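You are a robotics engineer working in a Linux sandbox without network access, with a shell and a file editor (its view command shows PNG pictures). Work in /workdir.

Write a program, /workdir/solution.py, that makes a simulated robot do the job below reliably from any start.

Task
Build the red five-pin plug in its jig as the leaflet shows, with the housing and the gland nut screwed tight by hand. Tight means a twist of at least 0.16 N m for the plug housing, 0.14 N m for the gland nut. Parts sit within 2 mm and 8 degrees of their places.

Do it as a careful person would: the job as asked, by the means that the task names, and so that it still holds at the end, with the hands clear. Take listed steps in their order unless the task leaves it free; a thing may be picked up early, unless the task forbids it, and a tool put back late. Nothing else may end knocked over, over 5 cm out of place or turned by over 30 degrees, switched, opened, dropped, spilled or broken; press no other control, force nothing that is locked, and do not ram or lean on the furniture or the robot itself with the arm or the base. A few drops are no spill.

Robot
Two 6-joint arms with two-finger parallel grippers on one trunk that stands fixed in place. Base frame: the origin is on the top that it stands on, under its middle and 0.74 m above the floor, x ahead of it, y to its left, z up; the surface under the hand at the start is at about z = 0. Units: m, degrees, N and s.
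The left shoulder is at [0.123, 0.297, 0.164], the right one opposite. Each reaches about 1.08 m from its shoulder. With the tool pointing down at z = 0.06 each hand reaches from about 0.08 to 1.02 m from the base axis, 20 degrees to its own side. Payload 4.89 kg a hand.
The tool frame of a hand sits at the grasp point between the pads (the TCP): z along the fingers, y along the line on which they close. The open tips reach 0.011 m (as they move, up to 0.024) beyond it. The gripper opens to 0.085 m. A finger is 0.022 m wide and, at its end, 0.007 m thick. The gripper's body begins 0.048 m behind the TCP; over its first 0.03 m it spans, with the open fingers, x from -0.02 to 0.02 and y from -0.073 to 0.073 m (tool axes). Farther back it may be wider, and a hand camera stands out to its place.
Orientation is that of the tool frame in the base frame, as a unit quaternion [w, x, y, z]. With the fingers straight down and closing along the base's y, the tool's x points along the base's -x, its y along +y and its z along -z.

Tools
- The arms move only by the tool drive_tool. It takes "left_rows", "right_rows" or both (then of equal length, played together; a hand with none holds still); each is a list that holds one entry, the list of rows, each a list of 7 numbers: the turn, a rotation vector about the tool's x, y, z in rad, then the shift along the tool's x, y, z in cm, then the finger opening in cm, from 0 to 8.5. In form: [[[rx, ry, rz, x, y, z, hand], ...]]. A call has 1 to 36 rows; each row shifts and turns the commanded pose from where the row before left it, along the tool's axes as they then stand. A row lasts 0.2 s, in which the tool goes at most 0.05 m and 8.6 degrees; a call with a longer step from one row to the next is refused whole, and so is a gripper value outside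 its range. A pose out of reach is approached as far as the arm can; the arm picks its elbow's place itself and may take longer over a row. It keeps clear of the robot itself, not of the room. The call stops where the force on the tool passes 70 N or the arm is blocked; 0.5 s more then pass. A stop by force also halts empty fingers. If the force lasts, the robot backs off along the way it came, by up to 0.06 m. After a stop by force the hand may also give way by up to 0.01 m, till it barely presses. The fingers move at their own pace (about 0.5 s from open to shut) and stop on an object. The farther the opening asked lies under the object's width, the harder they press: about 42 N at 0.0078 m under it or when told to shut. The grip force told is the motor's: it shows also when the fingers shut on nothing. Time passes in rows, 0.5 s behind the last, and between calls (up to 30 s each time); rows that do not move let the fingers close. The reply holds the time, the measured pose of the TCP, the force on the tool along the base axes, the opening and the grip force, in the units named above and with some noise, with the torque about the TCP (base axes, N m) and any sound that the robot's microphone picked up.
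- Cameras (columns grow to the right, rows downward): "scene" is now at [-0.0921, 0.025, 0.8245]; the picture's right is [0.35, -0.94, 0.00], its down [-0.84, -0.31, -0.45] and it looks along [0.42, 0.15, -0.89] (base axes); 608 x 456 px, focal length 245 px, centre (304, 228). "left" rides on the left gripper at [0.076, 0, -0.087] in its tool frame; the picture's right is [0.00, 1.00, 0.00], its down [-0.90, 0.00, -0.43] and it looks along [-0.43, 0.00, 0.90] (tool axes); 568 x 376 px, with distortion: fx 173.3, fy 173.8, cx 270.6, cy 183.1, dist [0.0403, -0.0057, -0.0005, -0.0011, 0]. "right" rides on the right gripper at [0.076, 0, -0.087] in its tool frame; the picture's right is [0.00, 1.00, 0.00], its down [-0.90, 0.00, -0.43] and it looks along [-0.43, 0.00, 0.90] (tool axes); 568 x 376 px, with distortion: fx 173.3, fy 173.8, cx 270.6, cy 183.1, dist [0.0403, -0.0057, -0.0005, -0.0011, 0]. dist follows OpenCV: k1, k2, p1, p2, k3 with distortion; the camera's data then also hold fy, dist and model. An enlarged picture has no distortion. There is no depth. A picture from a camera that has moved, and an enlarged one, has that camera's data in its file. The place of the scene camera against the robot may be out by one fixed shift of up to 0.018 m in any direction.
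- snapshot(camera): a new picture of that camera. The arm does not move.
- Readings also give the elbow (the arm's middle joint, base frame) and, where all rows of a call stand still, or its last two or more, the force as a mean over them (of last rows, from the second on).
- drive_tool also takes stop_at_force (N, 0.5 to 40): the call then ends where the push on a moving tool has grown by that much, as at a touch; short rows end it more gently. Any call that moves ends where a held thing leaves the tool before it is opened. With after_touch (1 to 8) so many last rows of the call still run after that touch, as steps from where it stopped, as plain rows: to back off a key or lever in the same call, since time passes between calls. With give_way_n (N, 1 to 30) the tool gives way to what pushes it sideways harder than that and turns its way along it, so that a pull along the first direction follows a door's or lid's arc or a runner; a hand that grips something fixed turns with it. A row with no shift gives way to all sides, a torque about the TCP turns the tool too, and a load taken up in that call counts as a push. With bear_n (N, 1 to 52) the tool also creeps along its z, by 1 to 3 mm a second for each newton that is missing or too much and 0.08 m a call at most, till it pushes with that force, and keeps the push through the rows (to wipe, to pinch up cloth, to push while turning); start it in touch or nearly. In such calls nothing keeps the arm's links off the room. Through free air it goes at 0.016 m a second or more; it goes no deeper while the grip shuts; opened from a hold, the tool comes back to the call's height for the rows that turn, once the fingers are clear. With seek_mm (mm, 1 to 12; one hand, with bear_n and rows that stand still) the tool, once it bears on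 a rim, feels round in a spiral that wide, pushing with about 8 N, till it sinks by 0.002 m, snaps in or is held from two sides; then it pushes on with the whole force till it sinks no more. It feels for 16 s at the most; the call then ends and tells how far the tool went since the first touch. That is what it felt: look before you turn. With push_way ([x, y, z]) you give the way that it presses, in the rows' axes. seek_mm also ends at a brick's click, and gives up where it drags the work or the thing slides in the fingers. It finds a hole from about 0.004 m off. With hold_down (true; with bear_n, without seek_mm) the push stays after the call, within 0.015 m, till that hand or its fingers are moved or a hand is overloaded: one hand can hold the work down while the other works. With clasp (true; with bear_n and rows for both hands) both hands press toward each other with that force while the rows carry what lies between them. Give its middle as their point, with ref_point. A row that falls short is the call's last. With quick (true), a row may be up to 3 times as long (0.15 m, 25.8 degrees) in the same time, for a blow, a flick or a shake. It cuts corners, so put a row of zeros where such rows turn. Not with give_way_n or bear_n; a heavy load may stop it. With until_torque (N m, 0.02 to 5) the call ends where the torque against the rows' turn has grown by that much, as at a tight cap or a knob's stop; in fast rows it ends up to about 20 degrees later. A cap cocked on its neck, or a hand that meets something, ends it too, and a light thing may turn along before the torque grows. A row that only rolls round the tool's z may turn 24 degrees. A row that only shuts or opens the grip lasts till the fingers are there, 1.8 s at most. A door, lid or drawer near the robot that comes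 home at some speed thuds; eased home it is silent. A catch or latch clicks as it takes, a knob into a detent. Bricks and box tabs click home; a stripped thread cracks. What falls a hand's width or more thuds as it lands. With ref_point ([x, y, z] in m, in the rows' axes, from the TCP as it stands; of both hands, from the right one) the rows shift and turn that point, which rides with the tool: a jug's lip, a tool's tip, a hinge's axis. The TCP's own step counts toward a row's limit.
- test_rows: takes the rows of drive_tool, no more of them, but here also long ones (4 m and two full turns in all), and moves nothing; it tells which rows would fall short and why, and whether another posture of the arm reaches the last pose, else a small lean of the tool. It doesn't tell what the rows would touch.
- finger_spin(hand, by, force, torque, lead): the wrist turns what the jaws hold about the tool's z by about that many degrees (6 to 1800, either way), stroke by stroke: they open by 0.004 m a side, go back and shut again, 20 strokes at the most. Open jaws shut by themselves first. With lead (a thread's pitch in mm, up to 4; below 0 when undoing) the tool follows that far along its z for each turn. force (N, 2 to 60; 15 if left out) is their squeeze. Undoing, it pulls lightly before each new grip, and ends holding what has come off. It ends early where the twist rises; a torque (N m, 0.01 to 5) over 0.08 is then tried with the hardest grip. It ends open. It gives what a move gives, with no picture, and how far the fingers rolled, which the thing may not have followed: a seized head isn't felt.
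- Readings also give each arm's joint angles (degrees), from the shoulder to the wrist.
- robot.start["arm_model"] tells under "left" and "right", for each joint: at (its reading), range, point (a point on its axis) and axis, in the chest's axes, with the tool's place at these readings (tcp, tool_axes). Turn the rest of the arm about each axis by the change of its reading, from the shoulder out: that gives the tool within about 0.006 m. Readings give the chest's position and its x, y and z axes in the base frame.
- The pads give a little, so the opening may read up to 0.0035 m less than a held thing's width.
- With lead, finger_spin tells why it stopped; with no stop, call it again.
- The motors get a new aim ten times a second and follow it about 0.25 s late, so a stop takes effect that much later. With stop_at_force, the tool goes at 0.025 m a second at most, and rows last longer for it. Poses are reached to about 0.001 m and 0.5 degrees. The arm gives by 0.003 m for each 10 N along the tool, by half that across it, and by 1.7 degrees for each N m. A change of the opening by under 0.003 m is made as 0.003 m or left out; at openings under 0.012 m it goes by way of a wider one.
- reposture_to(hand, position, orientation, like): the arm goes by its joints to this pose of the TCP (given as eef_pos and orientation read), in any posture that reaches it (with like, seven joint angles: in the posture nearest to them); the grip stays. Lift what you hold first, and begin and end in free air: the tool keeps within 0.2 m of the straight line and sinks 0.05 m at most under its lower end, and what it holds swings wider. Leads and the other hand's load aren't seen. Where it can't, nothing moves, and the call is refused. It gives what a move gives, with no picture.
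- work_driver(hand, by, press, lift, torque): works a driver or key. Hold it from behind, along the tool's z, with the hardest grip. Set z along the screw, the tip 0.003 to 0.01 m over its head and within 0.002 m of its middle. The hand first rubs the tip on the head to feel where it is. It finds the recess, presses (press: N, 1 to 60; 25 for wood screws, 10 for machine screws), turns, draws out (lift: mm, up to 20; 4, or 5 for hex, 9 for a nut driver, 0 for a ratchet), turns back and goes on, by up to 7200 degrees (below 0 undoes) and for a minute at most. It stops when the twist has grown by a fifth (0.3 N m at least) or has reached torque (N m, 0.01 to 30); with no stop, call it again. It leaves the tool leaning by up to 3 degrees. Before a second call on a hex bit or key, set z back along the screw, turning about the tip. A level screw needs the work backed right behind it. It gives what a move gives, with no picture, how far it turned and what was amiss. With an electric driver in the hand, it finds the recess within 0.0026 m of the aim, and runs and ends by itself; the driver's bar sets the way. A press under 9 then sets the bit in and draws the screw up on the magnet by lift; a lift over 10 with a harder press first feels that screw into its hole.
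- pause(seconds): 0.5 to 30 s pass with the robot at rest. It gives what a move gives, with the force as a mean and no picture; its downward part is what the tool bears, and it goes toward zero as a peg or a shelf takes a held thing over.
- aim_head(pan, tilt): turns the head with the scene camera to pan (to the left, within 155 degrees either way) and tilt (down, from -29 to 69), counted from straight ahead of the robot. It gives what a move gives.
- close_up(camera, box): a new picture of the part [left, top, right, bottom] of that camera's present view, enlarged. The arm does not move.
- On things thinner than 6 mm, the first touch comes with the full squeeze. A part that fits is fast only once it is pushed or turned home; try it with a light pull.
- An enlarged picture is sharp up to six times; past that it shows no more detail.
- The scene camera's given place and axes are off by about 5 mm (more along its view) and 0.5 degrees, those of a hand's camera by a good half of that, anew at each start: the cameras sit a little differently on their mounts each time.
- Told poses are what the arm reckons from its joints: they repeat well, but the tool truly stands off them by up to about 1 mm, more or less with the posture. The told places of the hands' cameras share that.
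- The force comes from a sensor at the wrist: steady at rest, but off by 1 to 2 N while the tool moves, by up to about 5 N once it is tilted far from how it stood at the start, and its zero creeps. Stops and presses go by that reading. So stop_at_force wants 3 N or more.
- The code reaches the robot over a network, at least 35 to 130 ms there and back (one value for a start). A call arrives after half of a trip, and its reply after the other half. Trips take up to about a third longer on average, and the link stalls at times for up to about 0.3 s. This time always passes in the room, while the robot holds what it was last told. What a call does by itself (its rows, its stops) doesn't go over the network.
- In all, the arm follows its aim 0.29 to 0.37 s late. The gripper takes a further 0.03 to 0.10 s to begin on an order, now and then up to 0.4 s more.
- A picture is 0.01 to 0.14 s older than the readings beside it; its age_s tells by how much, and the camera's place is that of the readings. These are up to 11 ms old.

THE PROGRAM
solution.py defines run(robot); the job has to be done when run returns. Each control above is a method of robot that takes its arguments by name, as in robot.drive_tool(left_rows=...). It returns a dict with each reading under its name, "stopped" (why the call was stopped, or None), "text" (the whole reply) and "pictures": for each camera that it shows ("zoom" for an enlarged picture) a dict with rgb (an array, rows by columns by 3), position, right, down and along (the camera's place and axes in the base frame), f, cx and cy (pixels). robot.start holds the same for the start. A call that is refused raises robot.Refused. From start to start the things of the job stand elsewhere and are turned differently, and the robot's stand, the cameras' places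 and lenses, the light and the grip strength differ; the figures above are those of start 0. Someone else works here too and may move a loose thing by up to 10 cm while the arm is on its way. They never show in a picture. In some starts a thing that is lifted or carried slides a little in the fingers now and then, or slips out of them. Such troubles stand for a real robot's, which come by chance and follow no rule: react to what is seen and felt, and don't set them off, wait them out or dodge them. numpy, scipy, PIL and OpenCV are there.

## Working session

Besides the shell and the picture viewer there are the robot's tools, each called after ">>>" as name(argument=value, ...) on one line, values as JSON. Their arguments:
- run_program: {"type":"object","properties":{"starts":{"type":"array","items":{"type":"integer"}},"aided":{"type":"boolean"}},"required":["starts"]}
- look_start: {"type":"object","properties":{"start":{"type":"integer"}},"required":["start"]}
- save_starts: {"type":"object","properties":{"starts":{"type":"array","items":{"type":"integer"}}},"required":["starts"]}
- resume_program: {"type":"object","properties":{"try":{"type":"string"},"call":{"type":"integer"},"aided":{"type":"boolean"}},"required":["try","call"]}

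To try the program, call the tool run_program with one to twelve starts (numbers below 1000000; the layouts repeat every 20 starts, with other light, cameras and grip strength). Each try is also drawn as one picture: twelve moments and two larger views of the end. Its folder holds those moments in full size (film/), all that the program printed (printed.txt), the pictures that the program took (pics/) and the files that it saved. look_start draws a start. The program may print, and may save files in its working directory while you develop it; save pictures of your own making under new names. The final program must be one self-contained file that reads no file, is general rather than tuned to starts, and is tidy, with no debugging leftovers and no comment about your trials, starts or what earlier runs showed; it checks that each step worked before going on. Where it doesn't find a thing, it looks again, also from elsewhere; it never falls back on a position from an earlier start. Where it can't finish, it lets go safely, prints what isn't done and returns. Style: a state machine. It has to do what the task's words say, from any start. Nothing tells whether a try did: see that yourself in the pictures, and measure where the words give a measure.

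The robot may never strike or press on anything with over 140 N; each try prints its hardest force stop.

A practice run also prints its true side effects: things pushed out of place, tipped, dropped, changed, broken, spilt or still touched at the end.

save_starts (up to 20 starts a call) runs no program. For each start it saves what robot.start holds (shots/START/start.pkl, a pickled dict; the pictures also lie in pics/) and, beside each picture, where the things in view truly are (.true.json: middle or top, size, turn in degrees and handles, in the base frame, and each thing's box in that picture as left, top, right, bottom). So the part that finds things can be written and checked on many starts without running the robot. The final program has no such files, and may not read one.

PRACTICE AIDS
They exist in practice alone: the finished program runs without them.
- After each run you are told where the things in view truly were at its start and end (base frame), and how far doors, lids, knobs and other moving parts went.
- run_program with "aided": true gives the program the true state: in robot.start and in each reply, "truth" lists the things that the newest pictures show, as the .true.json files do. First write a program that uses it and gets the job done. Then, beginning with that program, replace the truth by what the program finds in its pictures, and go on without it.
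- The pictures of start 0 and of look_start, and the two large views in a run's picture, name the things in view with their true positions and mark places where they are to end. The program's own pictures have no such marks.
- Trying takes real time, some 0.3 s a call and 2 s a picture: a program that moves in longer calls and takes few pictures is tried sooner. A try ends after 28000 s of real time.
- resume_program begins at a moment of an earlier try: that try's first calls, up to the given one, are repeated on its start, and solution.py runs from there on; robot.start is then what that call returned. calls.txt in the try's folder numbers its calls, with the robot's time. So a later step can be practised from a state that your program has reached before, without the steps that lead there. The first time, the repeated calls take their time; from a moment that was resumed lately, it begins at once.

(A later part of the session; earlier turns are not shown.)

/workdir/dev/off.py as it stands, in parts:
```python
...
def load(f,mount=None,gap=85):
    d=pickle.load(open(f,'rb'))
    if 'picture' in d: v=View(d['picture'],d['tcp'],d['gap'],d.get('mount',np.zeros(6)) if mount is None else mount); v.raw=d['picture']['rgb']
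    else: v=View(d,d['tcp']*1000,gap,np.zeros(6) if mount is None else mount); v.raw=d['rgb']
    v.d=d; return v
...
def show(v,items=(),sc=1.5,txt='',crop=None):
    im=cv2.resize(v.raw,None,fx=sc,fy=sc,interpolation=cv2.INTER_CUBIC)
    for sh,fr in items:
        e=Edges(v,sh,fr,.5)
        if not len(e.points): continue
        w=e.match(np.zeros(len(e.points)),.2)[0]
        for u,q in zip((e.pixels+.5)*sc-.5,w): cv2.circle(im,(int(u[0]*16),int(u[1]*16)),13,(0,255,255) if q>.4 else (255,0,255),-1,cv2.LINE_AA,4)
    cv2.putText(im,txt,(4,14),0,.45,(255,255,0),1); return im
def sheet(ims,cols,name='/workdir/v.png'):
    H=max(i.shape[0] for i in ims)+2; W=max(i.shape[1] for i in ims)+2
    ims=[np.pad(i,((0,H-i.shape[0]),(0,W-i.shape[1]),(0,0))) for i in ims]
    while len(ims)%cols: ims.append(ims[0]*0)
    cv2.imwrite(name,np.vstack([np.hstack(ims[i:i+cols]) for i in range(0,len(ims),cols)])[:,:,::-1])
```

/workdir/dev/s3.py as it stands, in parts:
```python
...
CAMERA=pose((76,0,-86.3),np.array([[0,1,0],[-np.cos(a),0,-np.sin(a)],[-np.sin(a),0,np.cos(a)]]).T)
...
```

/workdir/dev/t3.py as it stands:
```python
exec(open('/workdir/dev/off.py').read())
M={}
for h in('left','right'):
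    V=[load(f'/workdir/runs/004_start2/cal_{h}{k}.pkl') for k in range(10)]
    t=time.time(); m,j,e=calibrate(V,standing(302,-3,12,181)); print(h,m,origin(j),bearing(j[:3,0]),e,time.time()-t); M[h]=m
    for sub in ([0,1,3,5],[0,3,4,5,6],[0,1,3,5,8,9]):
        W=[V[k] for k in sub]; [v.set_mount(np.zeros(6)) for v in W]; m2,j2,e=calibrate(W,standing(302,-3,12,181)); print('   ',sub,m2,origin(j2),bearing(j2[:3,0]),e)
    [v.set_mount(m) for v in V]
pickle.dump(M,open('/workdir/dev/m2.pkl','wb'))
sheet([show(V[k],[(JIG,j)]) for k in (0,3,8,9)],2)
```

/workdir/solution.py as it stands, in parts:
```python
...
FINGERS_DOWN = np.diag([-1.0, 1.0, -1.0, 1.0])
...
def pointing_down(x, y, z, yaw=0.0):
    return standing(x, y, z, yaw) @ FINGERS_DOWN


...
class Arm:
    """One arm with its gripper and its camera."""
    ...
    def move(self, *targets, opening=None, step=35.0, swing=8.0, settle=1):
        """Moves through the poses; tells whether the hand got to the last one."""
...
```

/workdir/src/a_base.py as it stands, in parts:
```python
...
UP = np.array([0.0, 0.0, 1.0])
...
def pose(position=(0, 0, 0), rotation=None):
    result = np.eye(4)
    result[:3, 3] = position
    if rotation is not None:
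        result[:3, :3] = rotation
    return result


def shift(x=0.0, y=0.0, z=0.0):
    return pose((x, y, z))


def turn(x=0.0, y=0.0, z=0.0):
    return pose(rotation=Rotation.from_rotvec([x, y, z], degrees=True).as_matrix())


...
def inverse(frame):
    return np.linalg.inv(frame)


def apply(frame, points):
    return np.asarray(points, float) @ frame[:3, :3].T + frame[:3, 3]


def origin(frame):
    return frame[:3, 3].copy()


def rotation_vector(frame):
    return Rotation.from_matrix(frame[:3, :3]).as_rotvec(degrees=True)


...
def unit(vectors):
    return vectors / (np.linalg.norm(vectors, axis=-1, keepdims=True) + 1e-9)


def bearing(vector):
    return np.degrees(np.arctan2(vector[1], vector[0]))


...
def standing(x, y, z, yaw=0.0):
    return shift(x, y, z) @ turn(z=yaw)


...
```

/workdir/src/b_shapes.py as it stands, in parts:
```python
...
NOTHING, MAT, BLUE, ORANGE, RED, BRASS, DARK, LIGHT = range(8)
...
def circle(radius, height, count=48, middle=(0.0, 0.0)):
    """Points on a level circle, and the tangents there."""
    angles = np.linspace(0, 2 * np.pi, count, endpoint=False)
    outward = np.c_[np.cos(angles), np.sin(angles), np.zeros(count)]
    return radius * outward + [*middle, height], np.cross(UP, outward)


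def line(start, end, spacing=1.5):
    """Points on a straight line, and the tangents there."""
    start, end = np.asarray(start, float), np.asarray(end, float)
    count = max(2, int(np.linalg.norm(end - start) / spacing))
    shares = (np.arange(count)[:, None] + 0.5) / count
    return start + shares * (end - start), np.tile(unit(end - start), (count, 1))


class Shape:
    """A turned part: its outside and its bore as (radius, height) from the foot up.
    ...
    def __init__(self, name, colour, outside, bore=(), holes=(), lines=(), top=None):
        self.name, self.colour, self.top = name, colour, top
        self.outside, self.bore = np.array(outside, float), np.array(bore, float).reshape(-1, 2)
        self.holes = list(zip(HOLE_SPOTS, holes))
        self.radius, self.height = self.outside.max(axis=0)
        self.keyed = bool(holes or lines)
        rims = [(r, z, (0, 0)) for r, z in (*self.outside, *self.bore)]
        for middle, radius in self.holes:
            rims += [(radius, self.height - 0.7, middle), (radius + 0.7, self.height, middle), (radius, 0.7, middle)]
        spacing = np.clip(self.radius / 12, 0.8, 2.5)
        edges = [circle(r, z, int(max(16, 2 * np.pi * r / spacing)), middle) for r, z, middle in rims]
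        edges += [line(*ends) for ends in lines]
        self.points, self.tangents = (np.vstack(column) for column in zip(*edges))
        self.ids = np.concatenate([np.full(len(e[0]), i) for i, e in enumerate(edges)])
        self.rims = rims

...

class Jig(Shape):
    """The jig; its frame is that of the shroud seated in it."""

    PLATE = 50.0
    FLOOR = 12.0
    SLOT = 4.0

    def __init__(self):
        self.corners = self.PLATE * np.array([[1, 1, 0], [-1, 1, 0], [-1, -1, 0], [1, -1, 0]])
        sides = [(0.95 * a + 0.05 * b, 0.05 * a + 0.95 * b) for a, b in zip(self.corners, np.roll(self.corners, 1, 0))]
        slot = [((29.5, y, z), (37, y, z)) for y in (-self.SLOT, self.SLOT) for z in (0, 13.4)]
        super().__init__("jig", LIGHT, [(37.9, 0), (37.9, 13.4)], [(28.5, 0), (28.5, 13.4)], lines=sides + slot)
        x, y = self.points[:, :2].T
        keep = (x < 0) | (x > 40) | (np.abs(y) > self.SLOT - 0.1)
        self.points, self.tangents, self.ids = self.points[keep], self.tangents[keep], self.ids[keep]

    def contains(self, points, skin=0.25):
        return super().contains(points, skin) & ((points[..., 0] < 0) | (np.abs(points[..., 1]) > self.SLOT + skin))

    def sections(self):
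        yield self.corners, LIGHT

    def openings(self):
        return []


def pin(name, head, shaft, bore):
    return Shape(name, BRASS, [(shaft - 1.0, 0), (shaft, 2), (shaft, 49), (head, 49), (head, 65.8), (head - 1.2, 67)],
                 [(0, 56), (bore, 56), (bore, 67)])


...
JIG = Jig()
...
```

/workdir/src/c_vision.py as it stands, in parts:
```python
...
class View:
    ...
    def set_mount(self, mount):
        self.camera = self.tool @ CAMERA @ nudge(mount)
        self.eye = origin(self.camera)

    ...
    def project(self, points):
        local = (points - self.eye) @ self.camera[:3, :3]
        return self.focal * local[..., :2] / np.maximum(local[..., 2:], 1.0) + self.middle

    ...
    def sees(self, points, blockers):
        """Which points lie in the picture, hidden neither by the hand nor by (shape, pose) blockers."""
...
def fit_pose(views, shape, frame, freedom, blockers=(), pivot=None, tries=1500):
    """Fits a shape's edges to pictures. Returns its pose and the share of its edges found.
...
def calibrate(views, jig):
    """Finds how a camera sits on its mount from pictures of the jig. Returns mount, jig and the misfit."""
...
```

View /workdir/v.png

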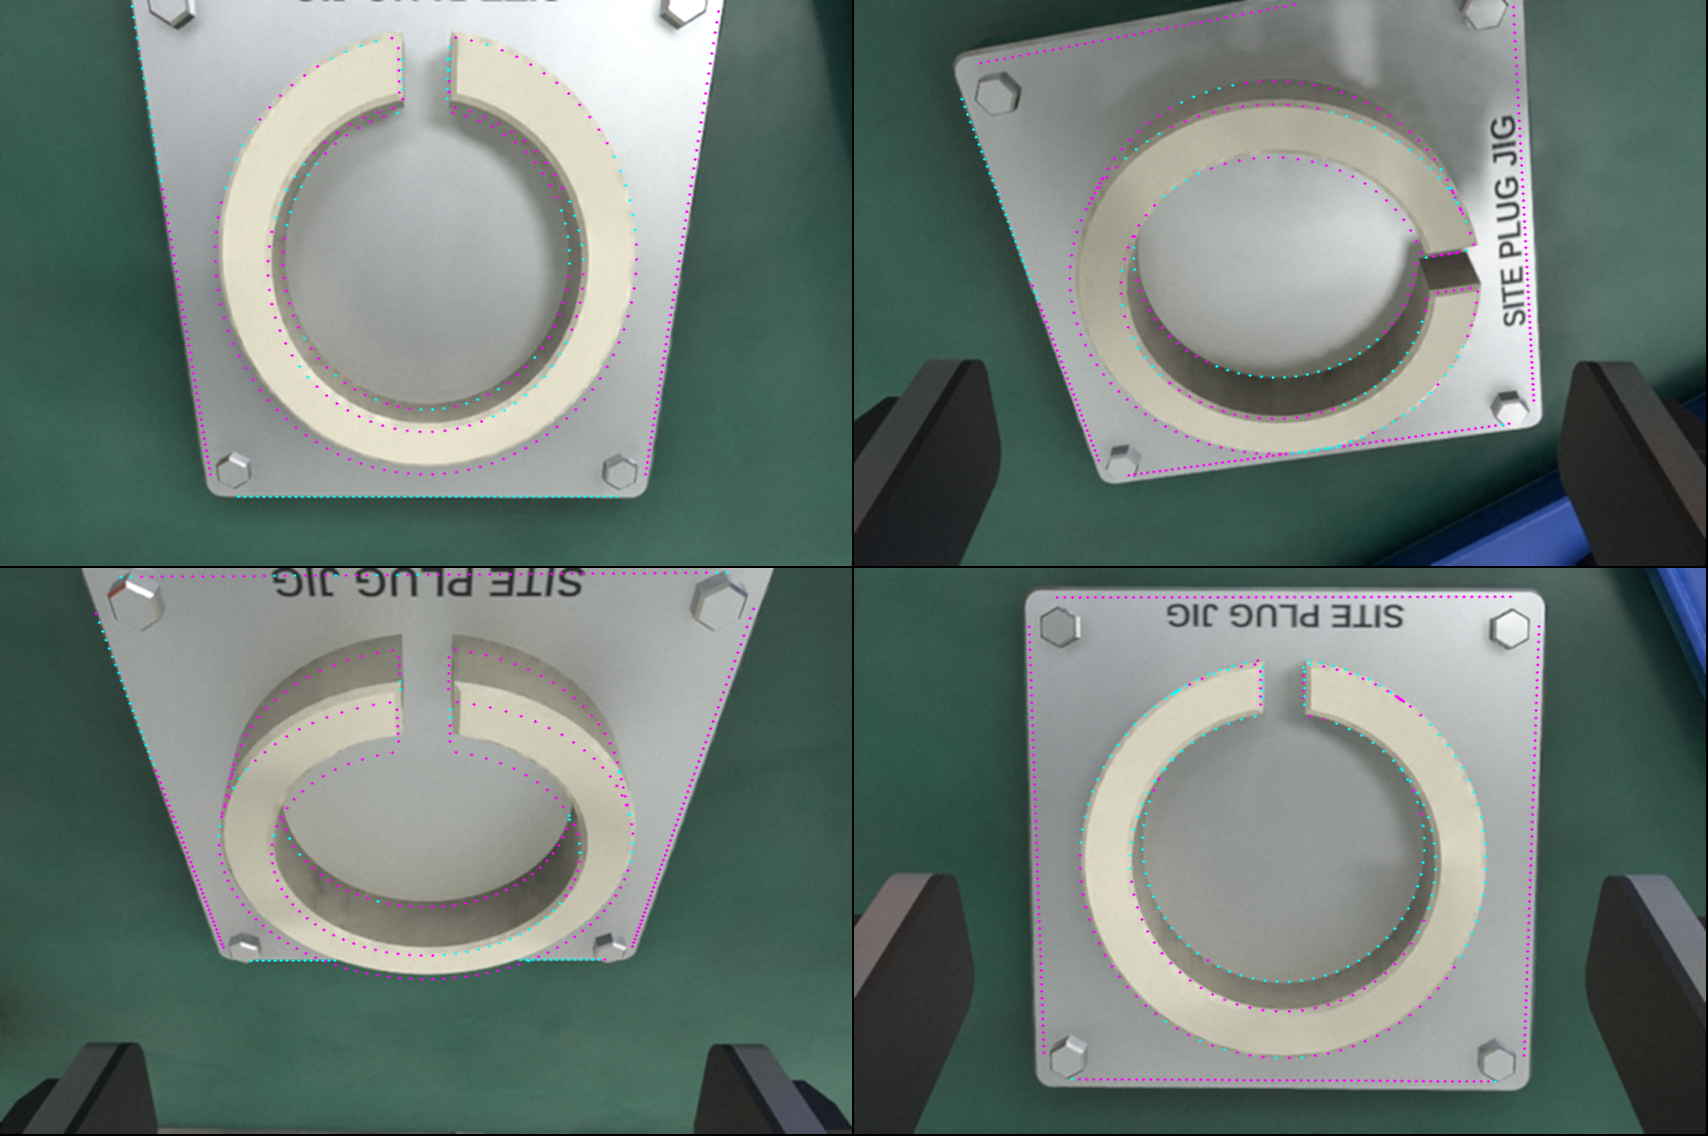

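```bash
cd /workdir; cat >> dev/off.py <<'E'
def conv(x):
    x=np.array(x); m=inverse(CAMERA)@shift(*(origin(CAMERA)+x[:3]))@turn(*x[3:])@pose(rotation=CAMERA[:3,:3]); return np.r_[origin(m),rotation_vector(m)]
M2={'left':conv([0.843,0.305,-3.33,-0.48,0.012,0.106]),'right':conv([-0.646,0.272,3.709,0.179,0.006,-0.032])}
def resp(v,P,T):
    if not hasattr(v,'gx'): v.gx=cv2.Sobel(v.rgb,cv2.CV_32F,1,0,ksize=1)/2; v.gy=cv2.Sobel(v.rgb,cv2.CV_32F,0,1,ksize=1)/2
    u=v.project(P); t=unit(v.project(P+.05*T)-u); g=u.astype(np.float32).reshape(-1,u.shape[-2],2); t=t.reshape(g.shape)
    G=np.linalg.norm(cv2.remap(v.gx,g,None,cv2.INTER_CUBIC)*t[...,1:]-cv2.remap(v.gy,g,None,cv2.INTER_CUBIC)*t[...,:1],axis=-1)
    return (G/(G+10)).reshape(u.shape[:-1])
def rimscan(items,sh,w=1.6,quiet=False):
    g=np.arange(-w,w+.01,.1); DR,DZ=np.meshgrid(g,g,indexing='ij'); maps=[]
    groups={}
    for r,z,mid in sh.rims: groups.setdefault((round(r,2),round(z,2),bool(np.any(mid))),[]).append(mid)
    for (r,z,_),mids in groups.items():
        S=0;N=0
        for mid in mids:
          for v,fr in items:
            P,T=circle(r,z,60,mid); ok=v.sees(apply(fr,P),[(sh,fr)])
            if sh is JIG: ok&=(P[:,0]<0)|(abs(P[:,1])>5)
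            if ok.sum()<2: continue
            o=np.cross(T,UP)[ok]; Q=P[ok]+DR.reshape(-1,1,1)*o+DZ.reshape(-1,1,1)*UP
            S=S+resp(v,apply(fr,Q),T[ok]@fr[:3,:3].T).sum(1); N+=ok.sum()
        if N<10: print('  rim',r,z,'unseen'); continue
        S=(S/N).reshape(DR.shape); mx=cv2.dilate(S,np.ones((5,5))); pk=sorted([(S[i,j],r+g[i],z+g[j]) for i,j in zip(*np.nonzero(S==mx))])[::-1][:2]
        print('  rim',r,z,'n',N,'here %.2f'%S[len(g)//2,len(g)//2],' '.join('(%.1f,%.1f)%.2f'%(a,b,s) for s,a,b in pk))
E
cat > dev/t4.py <<'E'
exec(open('/workdir/dev/off.py').read())
print(M2)
it=[]
for h in('left','right'):
    V=[load(f'/workdir/runs/004_start2/cal_{h}{k}.pkl',M2[h]) for k in range(10)]
    R=Shape('r',LIGHT,JIG.outside,JIG.bore)
    j,s=fit_pose(V,R,standing(300,0,12,180),[1,1,1,0,0,0]); print(origin(j),s); it+=[(v,j) for v in V]
rimscan(it,JIG,2.5)
g=np.arange(-5,5,.1); DR,DZ=np.meshgrid(g,g,indexing='ij')
for k in range(4):
    P,T=line((50,-40,0),(50,40,0)); S=0
    for v,j in it:
        fr=j@turn(z=90*k); ok=v.sees(apply(fr,P),[(JIG,j)])
        if ok.sum()>2: S=S+resp(v,apply(fr,P[ok]+DR.reshape(-1,1,1)*[1,0,0]+DZ.reshape(-1,1,1)*UP),T[ok]@fr[:3,:3].T).sum(1)
    i=np.argmax(S); print(k,50+DR.ravel()[i],DZ.ravel()[i])
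for z in (0,13.5):
  for sg in(1,-1):
    P,T=line((30,4*sg,z),(36,4*sg,z),.5); S=0; g=np.arange(-1.5,1.5,.1); DR,DZ=np.meshgrid(g,g,indexing='ij')
    for v,fr in it:
        ok=v.sees(apply(fr,P),[(JIG,fr)])
        if ok.sum()>2: S=S+resp(v,apply(fr,P[ok]+DR.reshape(-1,1,1)*[0,1,0]+DZ.reshape(-1,1,1)*UP),T[ok]@fr[:3,:3].T).sum(1)
    i=np.argmax(S); print('slot',4*sg+DR.ravel()[i],z+DZ.ravel()[i])
E
python3 dev/t4.py
```

```text
{'left': array([ 0.3 ,  0.67, -3.37,  0.01,  0.39,  0.3 ]), 'right': array([ 0.27, -1.01,  3.63,  0.01, -0.15, -0.11])}
[300.05  -0.15  12.24] 0.696635681914144
[299.94   0.22  12.42] 0.6720046299453794
  rim 37.9 0.0 n 247 here 0.47 (37.9,0.1)0.47 (35.4,2.5)0.33
  rim 37.9 13.4 n 1127 here 0.62 (38.0,13.3)0.62 (37.0,14.6)0.54
  rim 28.5 0.0 n 850 here 0.55 (28.5,0.3)0.57 (30.9,2.5)0.35
  rim 28.5 13.4 n 1140 here 0.74 (28.4,13.4)0.74 (29.4,14.6)0.54
0 51.09999999999998 0.6999999999999797
1 51.799999999999976 -0.500000000000016
2 51.89999999999998 -0.500000000000016
3 51.699999999999974 -0.40000000000001634
slot 4.200000000000001 -0.09999999999999876
slot -4.299999999999999 -1.5
slot 4.000000000000002 13.400000000000002
slot -4.8999999999999995 14.400000000000002
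```

```bash
cd /workdir; python3 - <<'E'
s=open('src/b_shapes.py').read()
a=s.index('class Jig'); b=s.index('def pin(')
s=s[:a]+'''class Jig(Shape):
    """The jig; its frame is that of the shroud seated in it."""

    PLATE = 52.0
    FLOOR = 12.0
    SLOT = 4.1

    def __init__(self):
        self.corners = self.PLATE * np.array([[1, 1, 0], [-1, 1, 0], [-1, -1, 0], [1, -1, 0]]) - 0.8 * UP
        sides = [(0.93 * a + 0.07 * b, 0.07 * a + 0.93 * b) for a, b in zip(self.corners, np.roll(self.corners, 1, 0))]
        slot = [((30, y, z), (37, y, z)) for y in (-self.SLOT, self.SLOT) for z in (0, 13)]
        super().__init__("jig", LIGHT, [(38, 0), (38, 13), (37, 14)], [(28.5, 0), (28.5, 13), (29.5, 14)],
                         lines=sides + slot)
        x, y = self.points[:, :2].T
        keep = (x < 0) | (x > 40) | (np.abs(y) > self.SLOT - 0.1)
        self.points, self.tangents = self.points[keep], self.tangents[keep]

    def contains(self, points, skin=0.25):
        return super().contains(points, skin) & ((points[..., 0] < 0) | (np.abs(points[..., 1]) > self.SLOT + skin))

    def sections(self):
        yield np.vstack([self.corners, self.corners - 6 * UP]), LIGHT

    def openings(self):
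        return []


'''+s[b:]
s=s.replace("""        self.ids = np.concatenate([np.full(len(e[0]), i) for i, e in enumerate(edges)])
""","")
open('src/b_shapes.py','w').write(s)
s=open('dev/t3.py').read()
s=s.replace("    [v.set_mount(m) for v in V]","    [v.set_mount(m) for v in V]; rimscan([(v,j) for v in V],JIG,.8)")
open('dev/t3.py','w').write(s)
E
python3 dev/t3.py
```

```text
left [ 0.35  0.65 -3.45  0.02  0.39  0.29] [300.07  -0.16  12.46] -179.97146996779816 0.09759026367620552 5.805971145629883
    [0, 1, 3, 5] [ 0.61  1.06 -3.3   0.25  0.26  0.28] [300.06  -0.2   11.9 ] 179.94379029729683 0.09038468171940209
    [0, 3, 4, 5, 6] [ 0.8   0.81 -2.8   0.18  0.2   0.26] [300.12  -0.18  11.63] -179.98830590081815 0.10175821963783066
    [0, 1, 3, 5, 8, 9] [ 0.67  1.35 -3.84  0.27  0.24  0.27] [300.08  -0.21  12.47] 179.98179349704256 0.08911319929197656
  rim 38.0 0.0 n 126 here 0.45 (37.9,-0.3)0.45 (37.2,0.8)0.28
  rim 38.0 13.0 n 557 here 0.64 (38.0,13.0)0.64 (37.2,13.8)0.52
  rim 37.0 14.0 n 557 here 0.53 (37.8,13.2)0.61 (37.0,14.4)0.54
  rim 28.5 0.0 n 424 here 0.53 (28.5,-0.0)0.53 (29.3,0.8)0.29
  rim 28.5 13.0 n 570 here 0.75 (28.5,13.0)0.75 (29.3,13.8)0.49
  rim 29.5 14.0 n 565 here 0.55 (28.7,13.2)0.69 (29.4,14.3)0.56
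right [ 0.43 -1.22  3.74 -0.04 -0.21 -0.08] [299.97   0.23  12.53] -179.95058324625703 0.09735307242166438 5.080036878585815
    [0, 1, 3, 5] [ 0.79 -0.82  3.97  0.2  -0.33  0.05] [299.91   0.25  11.99] 179.88212978818493 0.08594896169795666
    [0, 3, 4, 5, 6] [ 0.55 -1.14  4.19  0.07 -0.26 -0.03] [299.95   0.23  12.02] -179.9959042628299 0.09433838427432162
    [0, 1, 3, 5, 8, 9] [ 0.88 -0.56  3.4   0.2  -0.37 -0.05] [299.92   0.25  12.65] 179.9533971905625 0.08752848373057287
  rim 38.0 0.0 n 121 here 0.51 (38.0,-0.0)0.51 (37.9,-0.3)0.51
  rim 38.0 13.0 n 570 here 0.60 (38.0,13.0)0.60 (37.2,13.8)0.52
  rim 37.0 14.0 n 570 here 0.53 (37.8,13.2)0.58 (37.1,14.3)0.54
  rim 28.5 0.0 n 426 here 0.60 (28.5,0.1)0.60 (29.3,0.8)0.26
  rim 28.5 13.0 n 570 here 0.74 (28.5,12.9)0.74 (29.3,13.8)0.47
  rim 29.5 14.0 n 570 here 0.53 (28.7,13.2)0.67 (29.5,14.1)0.53
```

```bash
cd /workdir; cat > dev/t5.py <<'E'
exec(open('/workdir/dev/off.py').read())
M=pickle.load(open('/workdir/dev/m2.pkl','rb'))
R='/workdir/runs/'
D={SHROUD:((293.7,161.6,4,207.5),'left',['003_start2/shroud0','003_start2/shroud_0','003_start2/shroud_90','003_start2/shroud_180','007_start2/shroud_pre']),
GASKET:((218,124,4,0),'left',['003_start2/gasket0','007_start2/gasket_pre']),
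HOUSING:((253,236,4,0),'left',['003_start2/housing0','003_start2/housing1','007_start2/housing_pre']),
NUT:((178,202,4,0),'left',['003_start2/nut0','007_start2/nut_pre']),
RETAINER:((357.7,-176.7,4.5,178),'right',['003_start2/ret0','008_start2/ret_pre']),
SEAL:((355.3,-242,4,0),'right',['003_start2/seal0','008_start2/seal_pre']),
RING:((354,-294,4,0),'right',['003_start2/ring0','008_start2/ring_pre']),
EARTH_PIN:((202,-145,4,0),'right',['003_start2/pin0','008_start2/thick_pre']),
THIN_PIN:((195.5,-115.5,4,0),'right',['003_start2/pin0'])}
ims=[]
for sh,(p,h,fs) in D.items():
    V=[load(R+f+'.pkl',M[h]) for f in fs]; t=time.time()
    fr,s=fit_pose(V,sh,standing(*p)@shift(1,-1,.4),[3,3,0,0,0,5*sh.keyed]); print(sh.name,origin(fr),bearing(fr[:3,0]).round(1),'%.2f'%s,'%.2fs'%(time.time()-t))
    rimscan([(v,fr) for v in V],sh); ims.append(show(V[0],[(sh,fr)],1.2))
sheet(ims,3)
E
python3 dev/t5.py
```

```text
shroud [294.16 161.73   4.4 ] -153.1 0.59 1.21s
  rim 28.0 0.0 n 123 here 0.49 (28.1,0.7)0.50 (26.6,1.4)0.39
  rim 28.0 37.0 n 171 here 0.49 (27.8,37.6)0.52 (26.4,37.8)0.51
  rim 24.6 37.0 n 129 here 0.82 (24.7,37.5)0.82 (24.6,37.1)0.82
  rim 24.6 53.0 n 271 here 0.54 (25.0,51.4)0.68 (24.5,52.4)0.66
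  rim 3.95 52.3 n 300 here 0.85 (4.0,52.1)0.86 (4.6,53.4)0.64
  rim 4.65 53.0 n 300 here 0.62 (4.0,52.1)0.86 (4.6,53.4)0.64
  rim 3.95 0.7 unseen
  rim 2.95 52.3 n 1080 here 0.85 (3.0,52.1)0.86 (3.7,53.3)0.64
  rim 3.65 53.0 n 1060 here 0.63 (3.0,52.1)0.86 (3.7,53.3)0.64
  rim 2.95 0.7 unseen
gasket [217.63 123.84   4.4 ] 0.0 0.44 0.32s
  rim 28.4 0.0 n 46 here 0.63 (28.4,1.6)0.71
  rim 28.4 6.0 n 106 here 0.57 (28.8,4.7)0.65 (28.1,6.7)0.62
  rim 24.6 0.0 n 75 here 0.39 (25.0,1.6)0.74 (23.0,-0.8)0.30
  rim 24.6 6.0 n 110 here 0.50 (24.9,5.6)0.61 (24.5,4.4)0.51
housing [253.13 236.24   4.4 ] 0.0 0.44 0.62s
  rim 28.5 0.0 n 49 here 0.50 (28.4,0.8)0.57 (28.5,1.2)0.57
  rim 28.5 32.5 n 145 here 0.54 (28.4,31.1)0.68
  rim 17.3 52.0 n 82 here 0.25 (17.4,53.6)0.42 (18.3,51.0)0.42
  rim 17.0 55.5 n 119 here 0.36 (17.4,53.9)0.51 (16.8,56.5)0.36
  rim 13.7 55.5 n 46 here 0.35 (14.3,55.9)0.50 (14.5,56.5)0.49
  rim 13.7 63.0 n 120 here 0.59 (13.7,63.2)0.60 (14.2,61.6)0.58
  rim 25.0 0.0 unseen
  rim 25.0 30.0 unseen
  rim 7.0 52.0 n 93 here 0.57 (6.8,50.4)0.75 (6.9,53.6)0.64
  rim 7.0 54.0 n 120 here 0.66 (6.9,53.8)0.68 (6.7,52.4)0.61
  rim 10.8 54.0 n 77 here 0.51 (10.8,54.0)0.51 (11.8,55.4)0.41
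  rim 10.8 63.0 n 120 here 0.52 (10.7,61.9)0.71 (11.7,62.9)0.52
gland nut [178.93 201.33   4.4 ] 0.0 0.48 0.34s
  rim 18.3 0.0 n 53 here 0.43 (18.6,0.5)0.46 (18.7,0.9)0.46
  rim 18.3 22.5 n 109 here 0.44 (18.1,22.4)0.50 (17.6,23.2)0.44
  rim 16.0 25.0 n 109 here 0.32 (17.6,23.4)0.43 (15.8,25.3)0.42
  rim 14.2 0.0 n 19 here 0.33 (13.9,1.3)0.52 (15.6,-0.9)0.49
  rim 14.2 21.0 unseen
  rim 7.0 21.0 n 62 here 0.55 (6.9,21.0)0.56 (7.6,22.6)0.43
  rim 7.0 25.0 n 120 here 0.71 (6.9,24.8)0.73 (5.4,24.5)0.21
retainer [ 357.7  -176.81    4.9 ] 178.1 0.58 0.50s
  rim 22.5 0.0 n 50 here 0.52 (22.4,-0.3)0.52 (22.5,0.1)0.52
  rim 22.5 11.0 n 120 here 0.54 (22.6,10.1)0.75 (22.0,11.0)0.61
  rim 6.25 10.3 n 120 here 0.64 (6.4,9.9)0.66 (7.0,10.9)0.66
  rim 6.95 11.0 n 120 here 0.66 (6.4,9.9)0.66 (7.0,10.9)0.66
  rim 6.25 0.7 n 51 here 0.46 (6.4,0.5)0.46 (7.9,2.2)0.22
  rim 5.2 10.3 n 480 here 0.64 (5.1,10.0)0.68 (5.8,11.0)0.64
  rim 5.9 11.0 n 480 here 0.60 (5.1,10.0)0.68 (5.8,11.0)0.64
  rim 5.2 0.7 n 176 here 0.47 (5.2,0.5)0.49 (3.6,0.1)0.21
cable seal [ 355.56 -241.94    4.4 ] 0.0 0.49 0.32s
  rim 10.2 0.0 n 62 here 0.55 (10.3,1.1)0.70 (11.8,0.5)0.19
  rim 10.2 18.0 n 120 here 0.27 (9.7,18.0)0.66 (10.3,17.0)0.54
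  rim 6.8 0.0 unseen
  rim 5.5 1.3 n 20 here 0.42 (4.7,2.6)0.47 (3.9,1.4)0.32
  rim 5.5 16.7 n 120 here 0.61 (5.4,16.8)0.65 (6.6,18.1)0.44
  rim 6.8 18.0 n 120 here 0.36 (5.4,16.8)0.65 (6.6,18.1)0.44
clamp ring [ 353.26 -293.77    4.4 ] 0.0 0.53 0.28s
  rim 13.2 0.0 n 58 here 0.50 (13.1,0.6)0.58 (13.0,0.3)0.58
  rim 13.2 12.0 n 120 here 0.60 (13.0,12.2)0.64 (12.1,13.6)0.42
  rim 10.7 0.0 n 52 here 0.25 (11.0,0.5)0.65 (12.2,1.5)0.23
  rim 10.7 12.0 n 120 here 0.55 (10.6,11.3)0.73 (12.1,13.6)0.42
earth pin [ 201.9  -144.67    4.4 ] 0.0 0.64 0.33s
  rim 2.5 0.0 n 13 here 0.28 (1.2,-1.6)0.85 (3.9,1.0)0.43
  rim 3.5 2.0 n 69 here 0.23 (3.0,2.3)0.37 (2.2,0.4)0.35
  rim 3.5 49.0 unseen
  rim 5.5 49.0 n 66 here 0.47 (5.6,48.9)0.52 (7.1,47.4)0.11
  rim 5.5 65.8 n 120 here 0.66 (5.6,65.6)0.73 (4.4,66.9)0.70
  rim 4.3 67.0 n 120 here 0.65 (3.5,66.8)0.83 (5.6,65.6)0.73
  rim 0.0 56.0 unseen
  rim 3.4 56.0 n 19 here 0.21 (2.5,57.0)0.55 (3.4,54.9)0.48
  rim 3.4 67.0 n 120 here 0.79 (3.5,66.8)0.83 (4.4,66.9)0.70
thin pin [ 195.28 -115.37    4.4 ] 0.0 0.67 0.11s
  rim 1.5 0.0 unseen
  rim 2.5 2.0 n 35 here 0.08 (2.5,0.7)0.10 (1.8,2.6)0.10
  rim 2.5 49.0 unseen
  rim 4.3 49.0 n 33 here 0.46 (4.4,49.1)0.48 (5.9,48.9)0.12
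  rim 4.3 65.8 n 60 here 0.67 (4.4,65.9)0.71 (3.2,67.1)0.59
  rim 3.1 67.0 n 60 here 0.55 (2.3,67.1)0.86 (4.4,65.9)0.71
  rim 0.0 56.0 unseen
  rim 2.3 56.0 unseen
  rim 2.3 67.0 n 60 here 0.86 (2.3,67.1)0.86 (2.9,68.6)0.60
```

View /workdir/v.png

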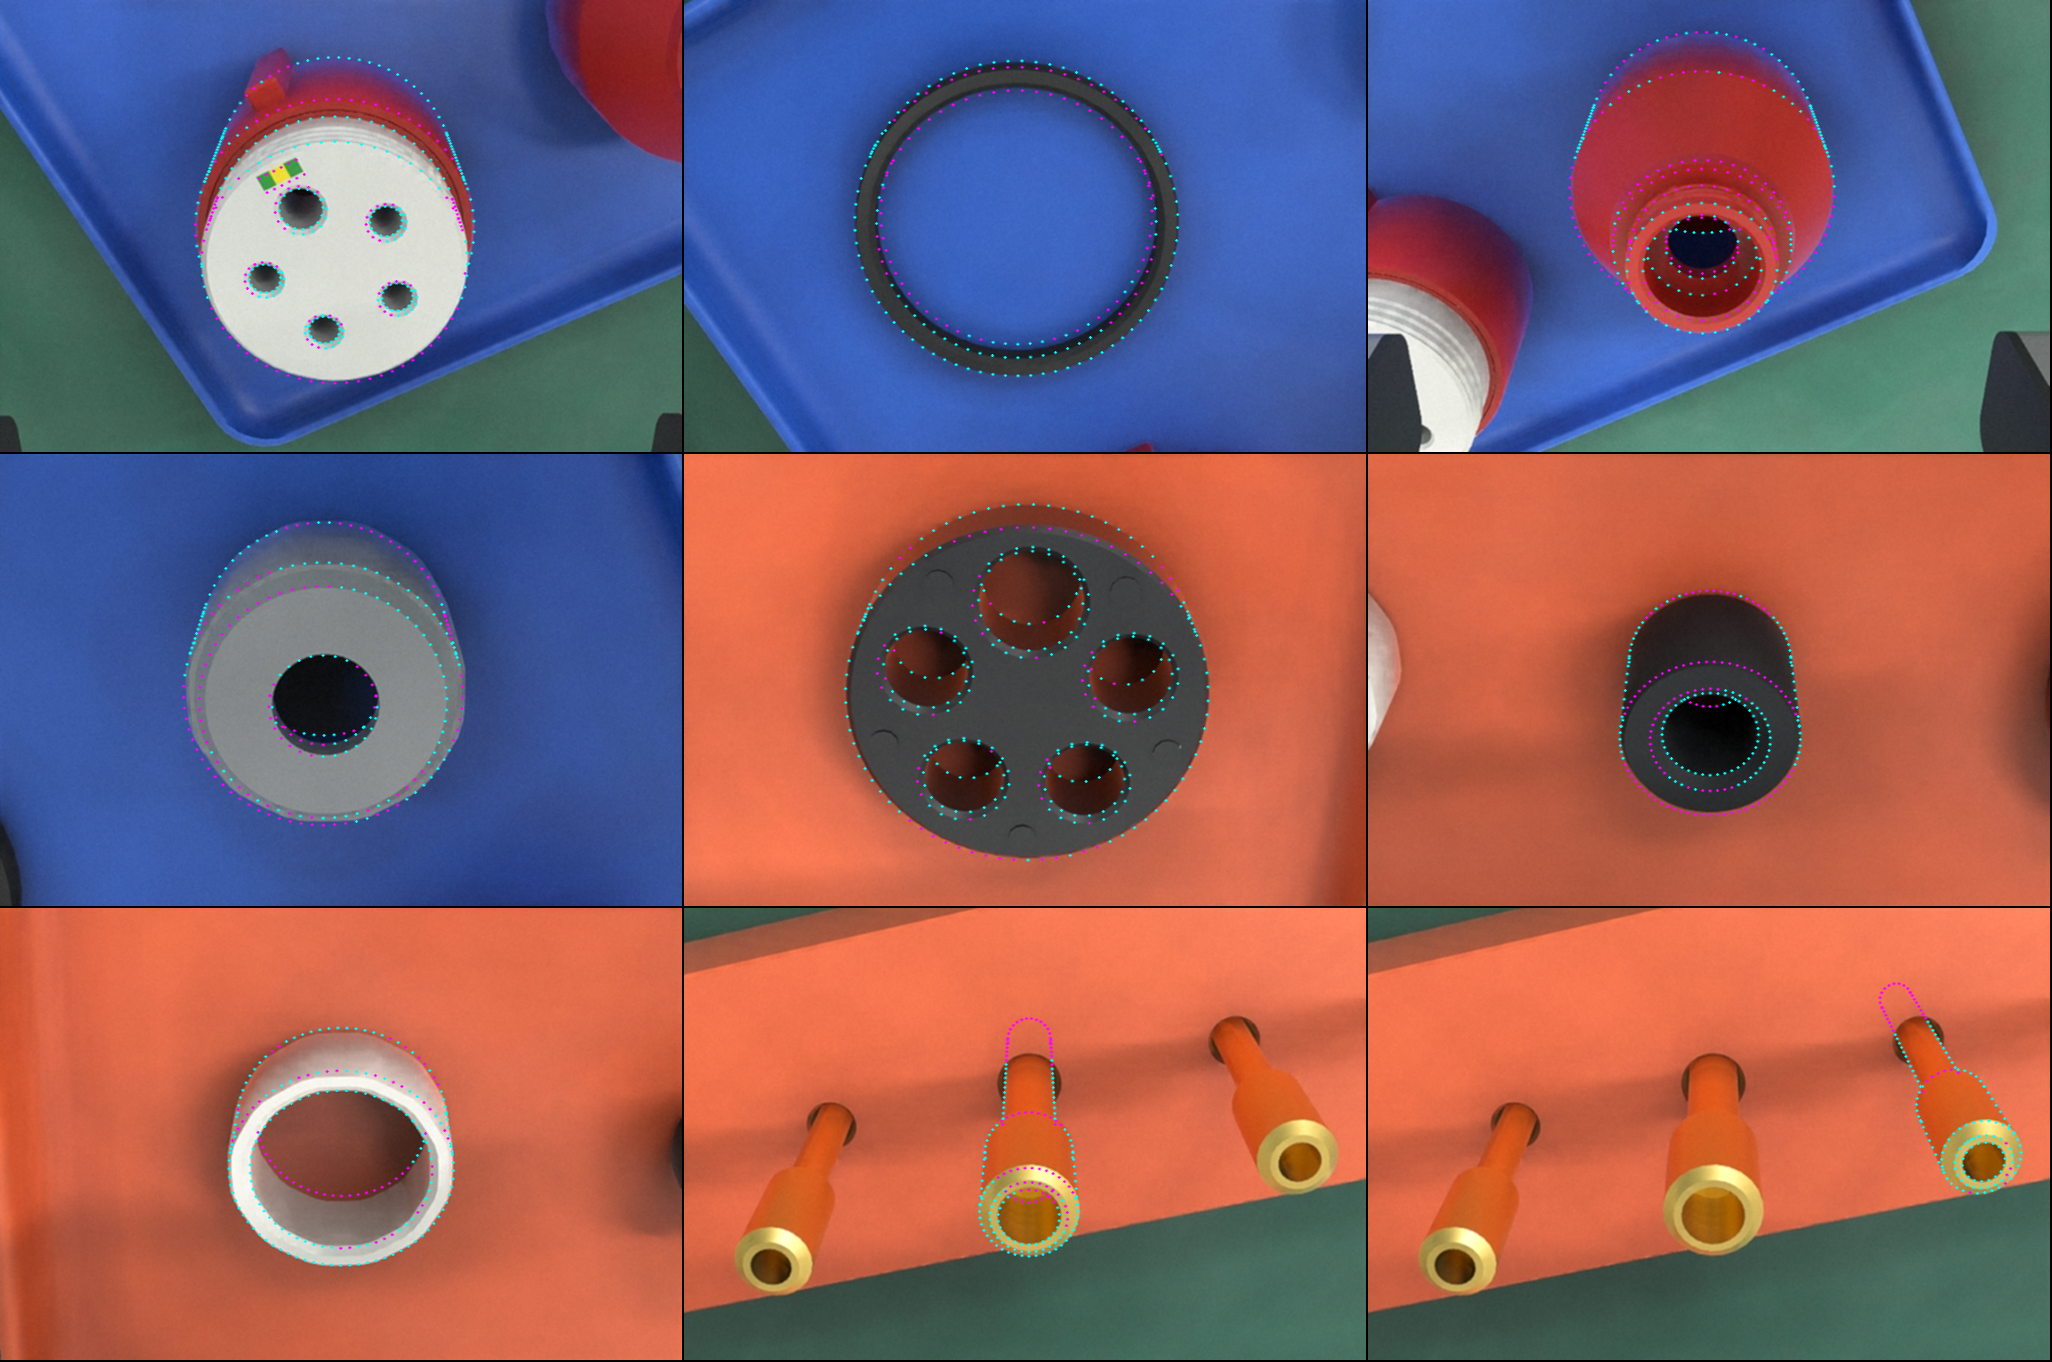

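```bash
cd /workdir; cat > dev/s4.py <<'E'
import pickle
_look=Arm.look
def look(self,point,size,name):
    pic={}
    real=self.robot
    class R:
        def close_up(s,**k):
            r=real.close_up(**k); pic['p']=r['pictures']['zoom']; return r
    self.robot=R(); v=_look(self,point,size); self.robot=real
    pickle.dump(dict(picture=pic['p'],tcp=origin(self.tool),gap=self.gap,mount=self.mount),open(name+'.pkl','wb')); return v
def run(robot):
    A=[Arm(robot,s) for s in('left','right')]
    for a in A:
        x,y,z=origin(a.aim); a.move(pointing_down(x,y,380),opening=85)
    for a in A[::-1]: a.move(pointing_down(310,a.sign*330,380))
    P={'left':dict(shroud=(294,162,30,80),gasket=(218,124,7,70),housing=(253,236,35,90),nut=(178,202,16,55)),
       'right':dict(ret=(358,-177,10,55),seal=(355,-242,13,35),ring=(354,-294,10,35),pin=(202,-145,55,75))}
    for a in A:
        V=[]
        for k,(yaw,off,z,pitch) in enumerate([(0,0,90,0),(70,0,90,0),(70,55,90,0),(-70,55,90,0),(-70,0,90,0),(0,0,90,30)]):
            a.move(standing(300,0,z,yaw)@shift(off)@turn(y=pitch)@FINGERS_DOWN,settle=2); V.append(look(a,[300,0,18],125,f'cal_{a.side}{k}'))
        a.mount,j,e=calibrate(V,standing(300,0,12,180)); print(a.mount.round(2),origin(j).round(2),e)
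        for n,(x,y,z,size) in P[a.side].items():
            zz=100 if z>15 else 75
            for k,(yaw,off,pitch) in enumerate([(0,60,0),(0,0,0),(60,0,0),(-60,0,0),(-50,-30,-25),(50,-30,-25),(0,-50,-30)]):
                T=standing(x,y,zz+(20 if pitch else 0),yaw)@shift(off)@turn(y=pitch)@FINGERS_DOWN
                if k==0: a.move(shift(z=30)@T)
                if a.move(T,settle=2): look(a,[x,y,z],size,f'{n}{k}')
                else: print('no',n,k)
            a.move(pointing_down(*origin(a.aim)[:2],140))
        a.move(pointing_down(310,a.sign*330,250))
E
cat src/[a-d]_*.py dev/s4.py > solution.py
```

```text
(no output)
```

>>> run_program(starts=[2])

```text
start 2: the program ran to its end; ended at 225 s after 146 calls; force stops 0; side effects: none; picture: runs/017_start2/film.png
truly, at the start (base frame, m): plug shroud middle [0.292, 0.161, 0.031], turned -63.0 degrees; pin retainer middle [0.358, -0.177, 0.01], turned -92.0 degrees; gasket middle [0.218, 0.124, 0.007], turned -63.0 degrees; cable seal middle [0.355, -0.242, 0.013], turned -92.0 degrees; clamp ring middle [0.354, -0.294, 0.01], turned -92.0 degrees; thick earth pin middle [0.202, -0.145, 0.038], turned -78.0 degrees; plug housing middle [0.253, 0.236, 0.036], turned -63.0 degrees; gland nut middle [0.178, 0.202, 0.017], turned -63.0 degrees; five-pin plug leaflet middle [0.579, -0.029, 0.133], turned -92.0 degrees; tower leaflet middle [0.614, -0.78, 0.133], turned -90.0 degrees
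truly, at the end (base frame, m): plug shroud middle [0.292, 0.161, 0.031], turned -63.0 degrees; pin retainer middle [0.358, -0.177, 0.01], turned -92.0 degrees; gasket middle [0.218, 0.124, 0.007], turned -63.0 degrees; cable seal middle [0.355, -0.242, 0.013], turned -92.0 degrees; clamp ring middle [0.354, -0.294, 0.01], turned -92.0 degrees; thick earth pin middle [0.202, -0.145, 0.038], turned -78.0 degrees; thin pin middle [0.189, -0.086, 0.038], turned -78.0 degrees; thin pin middle [0.196, -0.115, 0.038], turned -78.0 degrees; thin pin middle [0.208, -0.174, 0.038], turned -78.0 degrees; thin pin middle [0.215, -0.203, 0.038], turned -78.0 degrees; plug housing middle [0.253, 0.236, 0.036], turned -63.0 degrees; gland nut middle [0.178, 0.202, 0.017], turned -63.0 degrees; gland tray middle [0.356, -0.232, 0.007], turned -92.0 degrees; housing tray middle [0.236, 0.181, 0.007], turned -63.0 degrees; scorched tier middle [0.38, -0.54, 0.021], turned -90.0 degrees; pin holder middle [0.202, -0.145, 0.014], turned -78.0 degrees
[ 0.63  1.7  -3.42  0.36  0.28  0.28] [300.17  -0.33  11.87] 0.11048283412258418
no gasket 4
no housing 4
no housing 5
no housing 6
no nut 4
no nut 5
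no nut 6
[ 0.39 -0.24  3.74  0.28 -0.18 -0.07] [3.0007e+02 2.4000e-01 1.2100e+01] 0.11255422909153998
no seal 5
no seal 6
no ring 5
no ring 6
no pin 5
```

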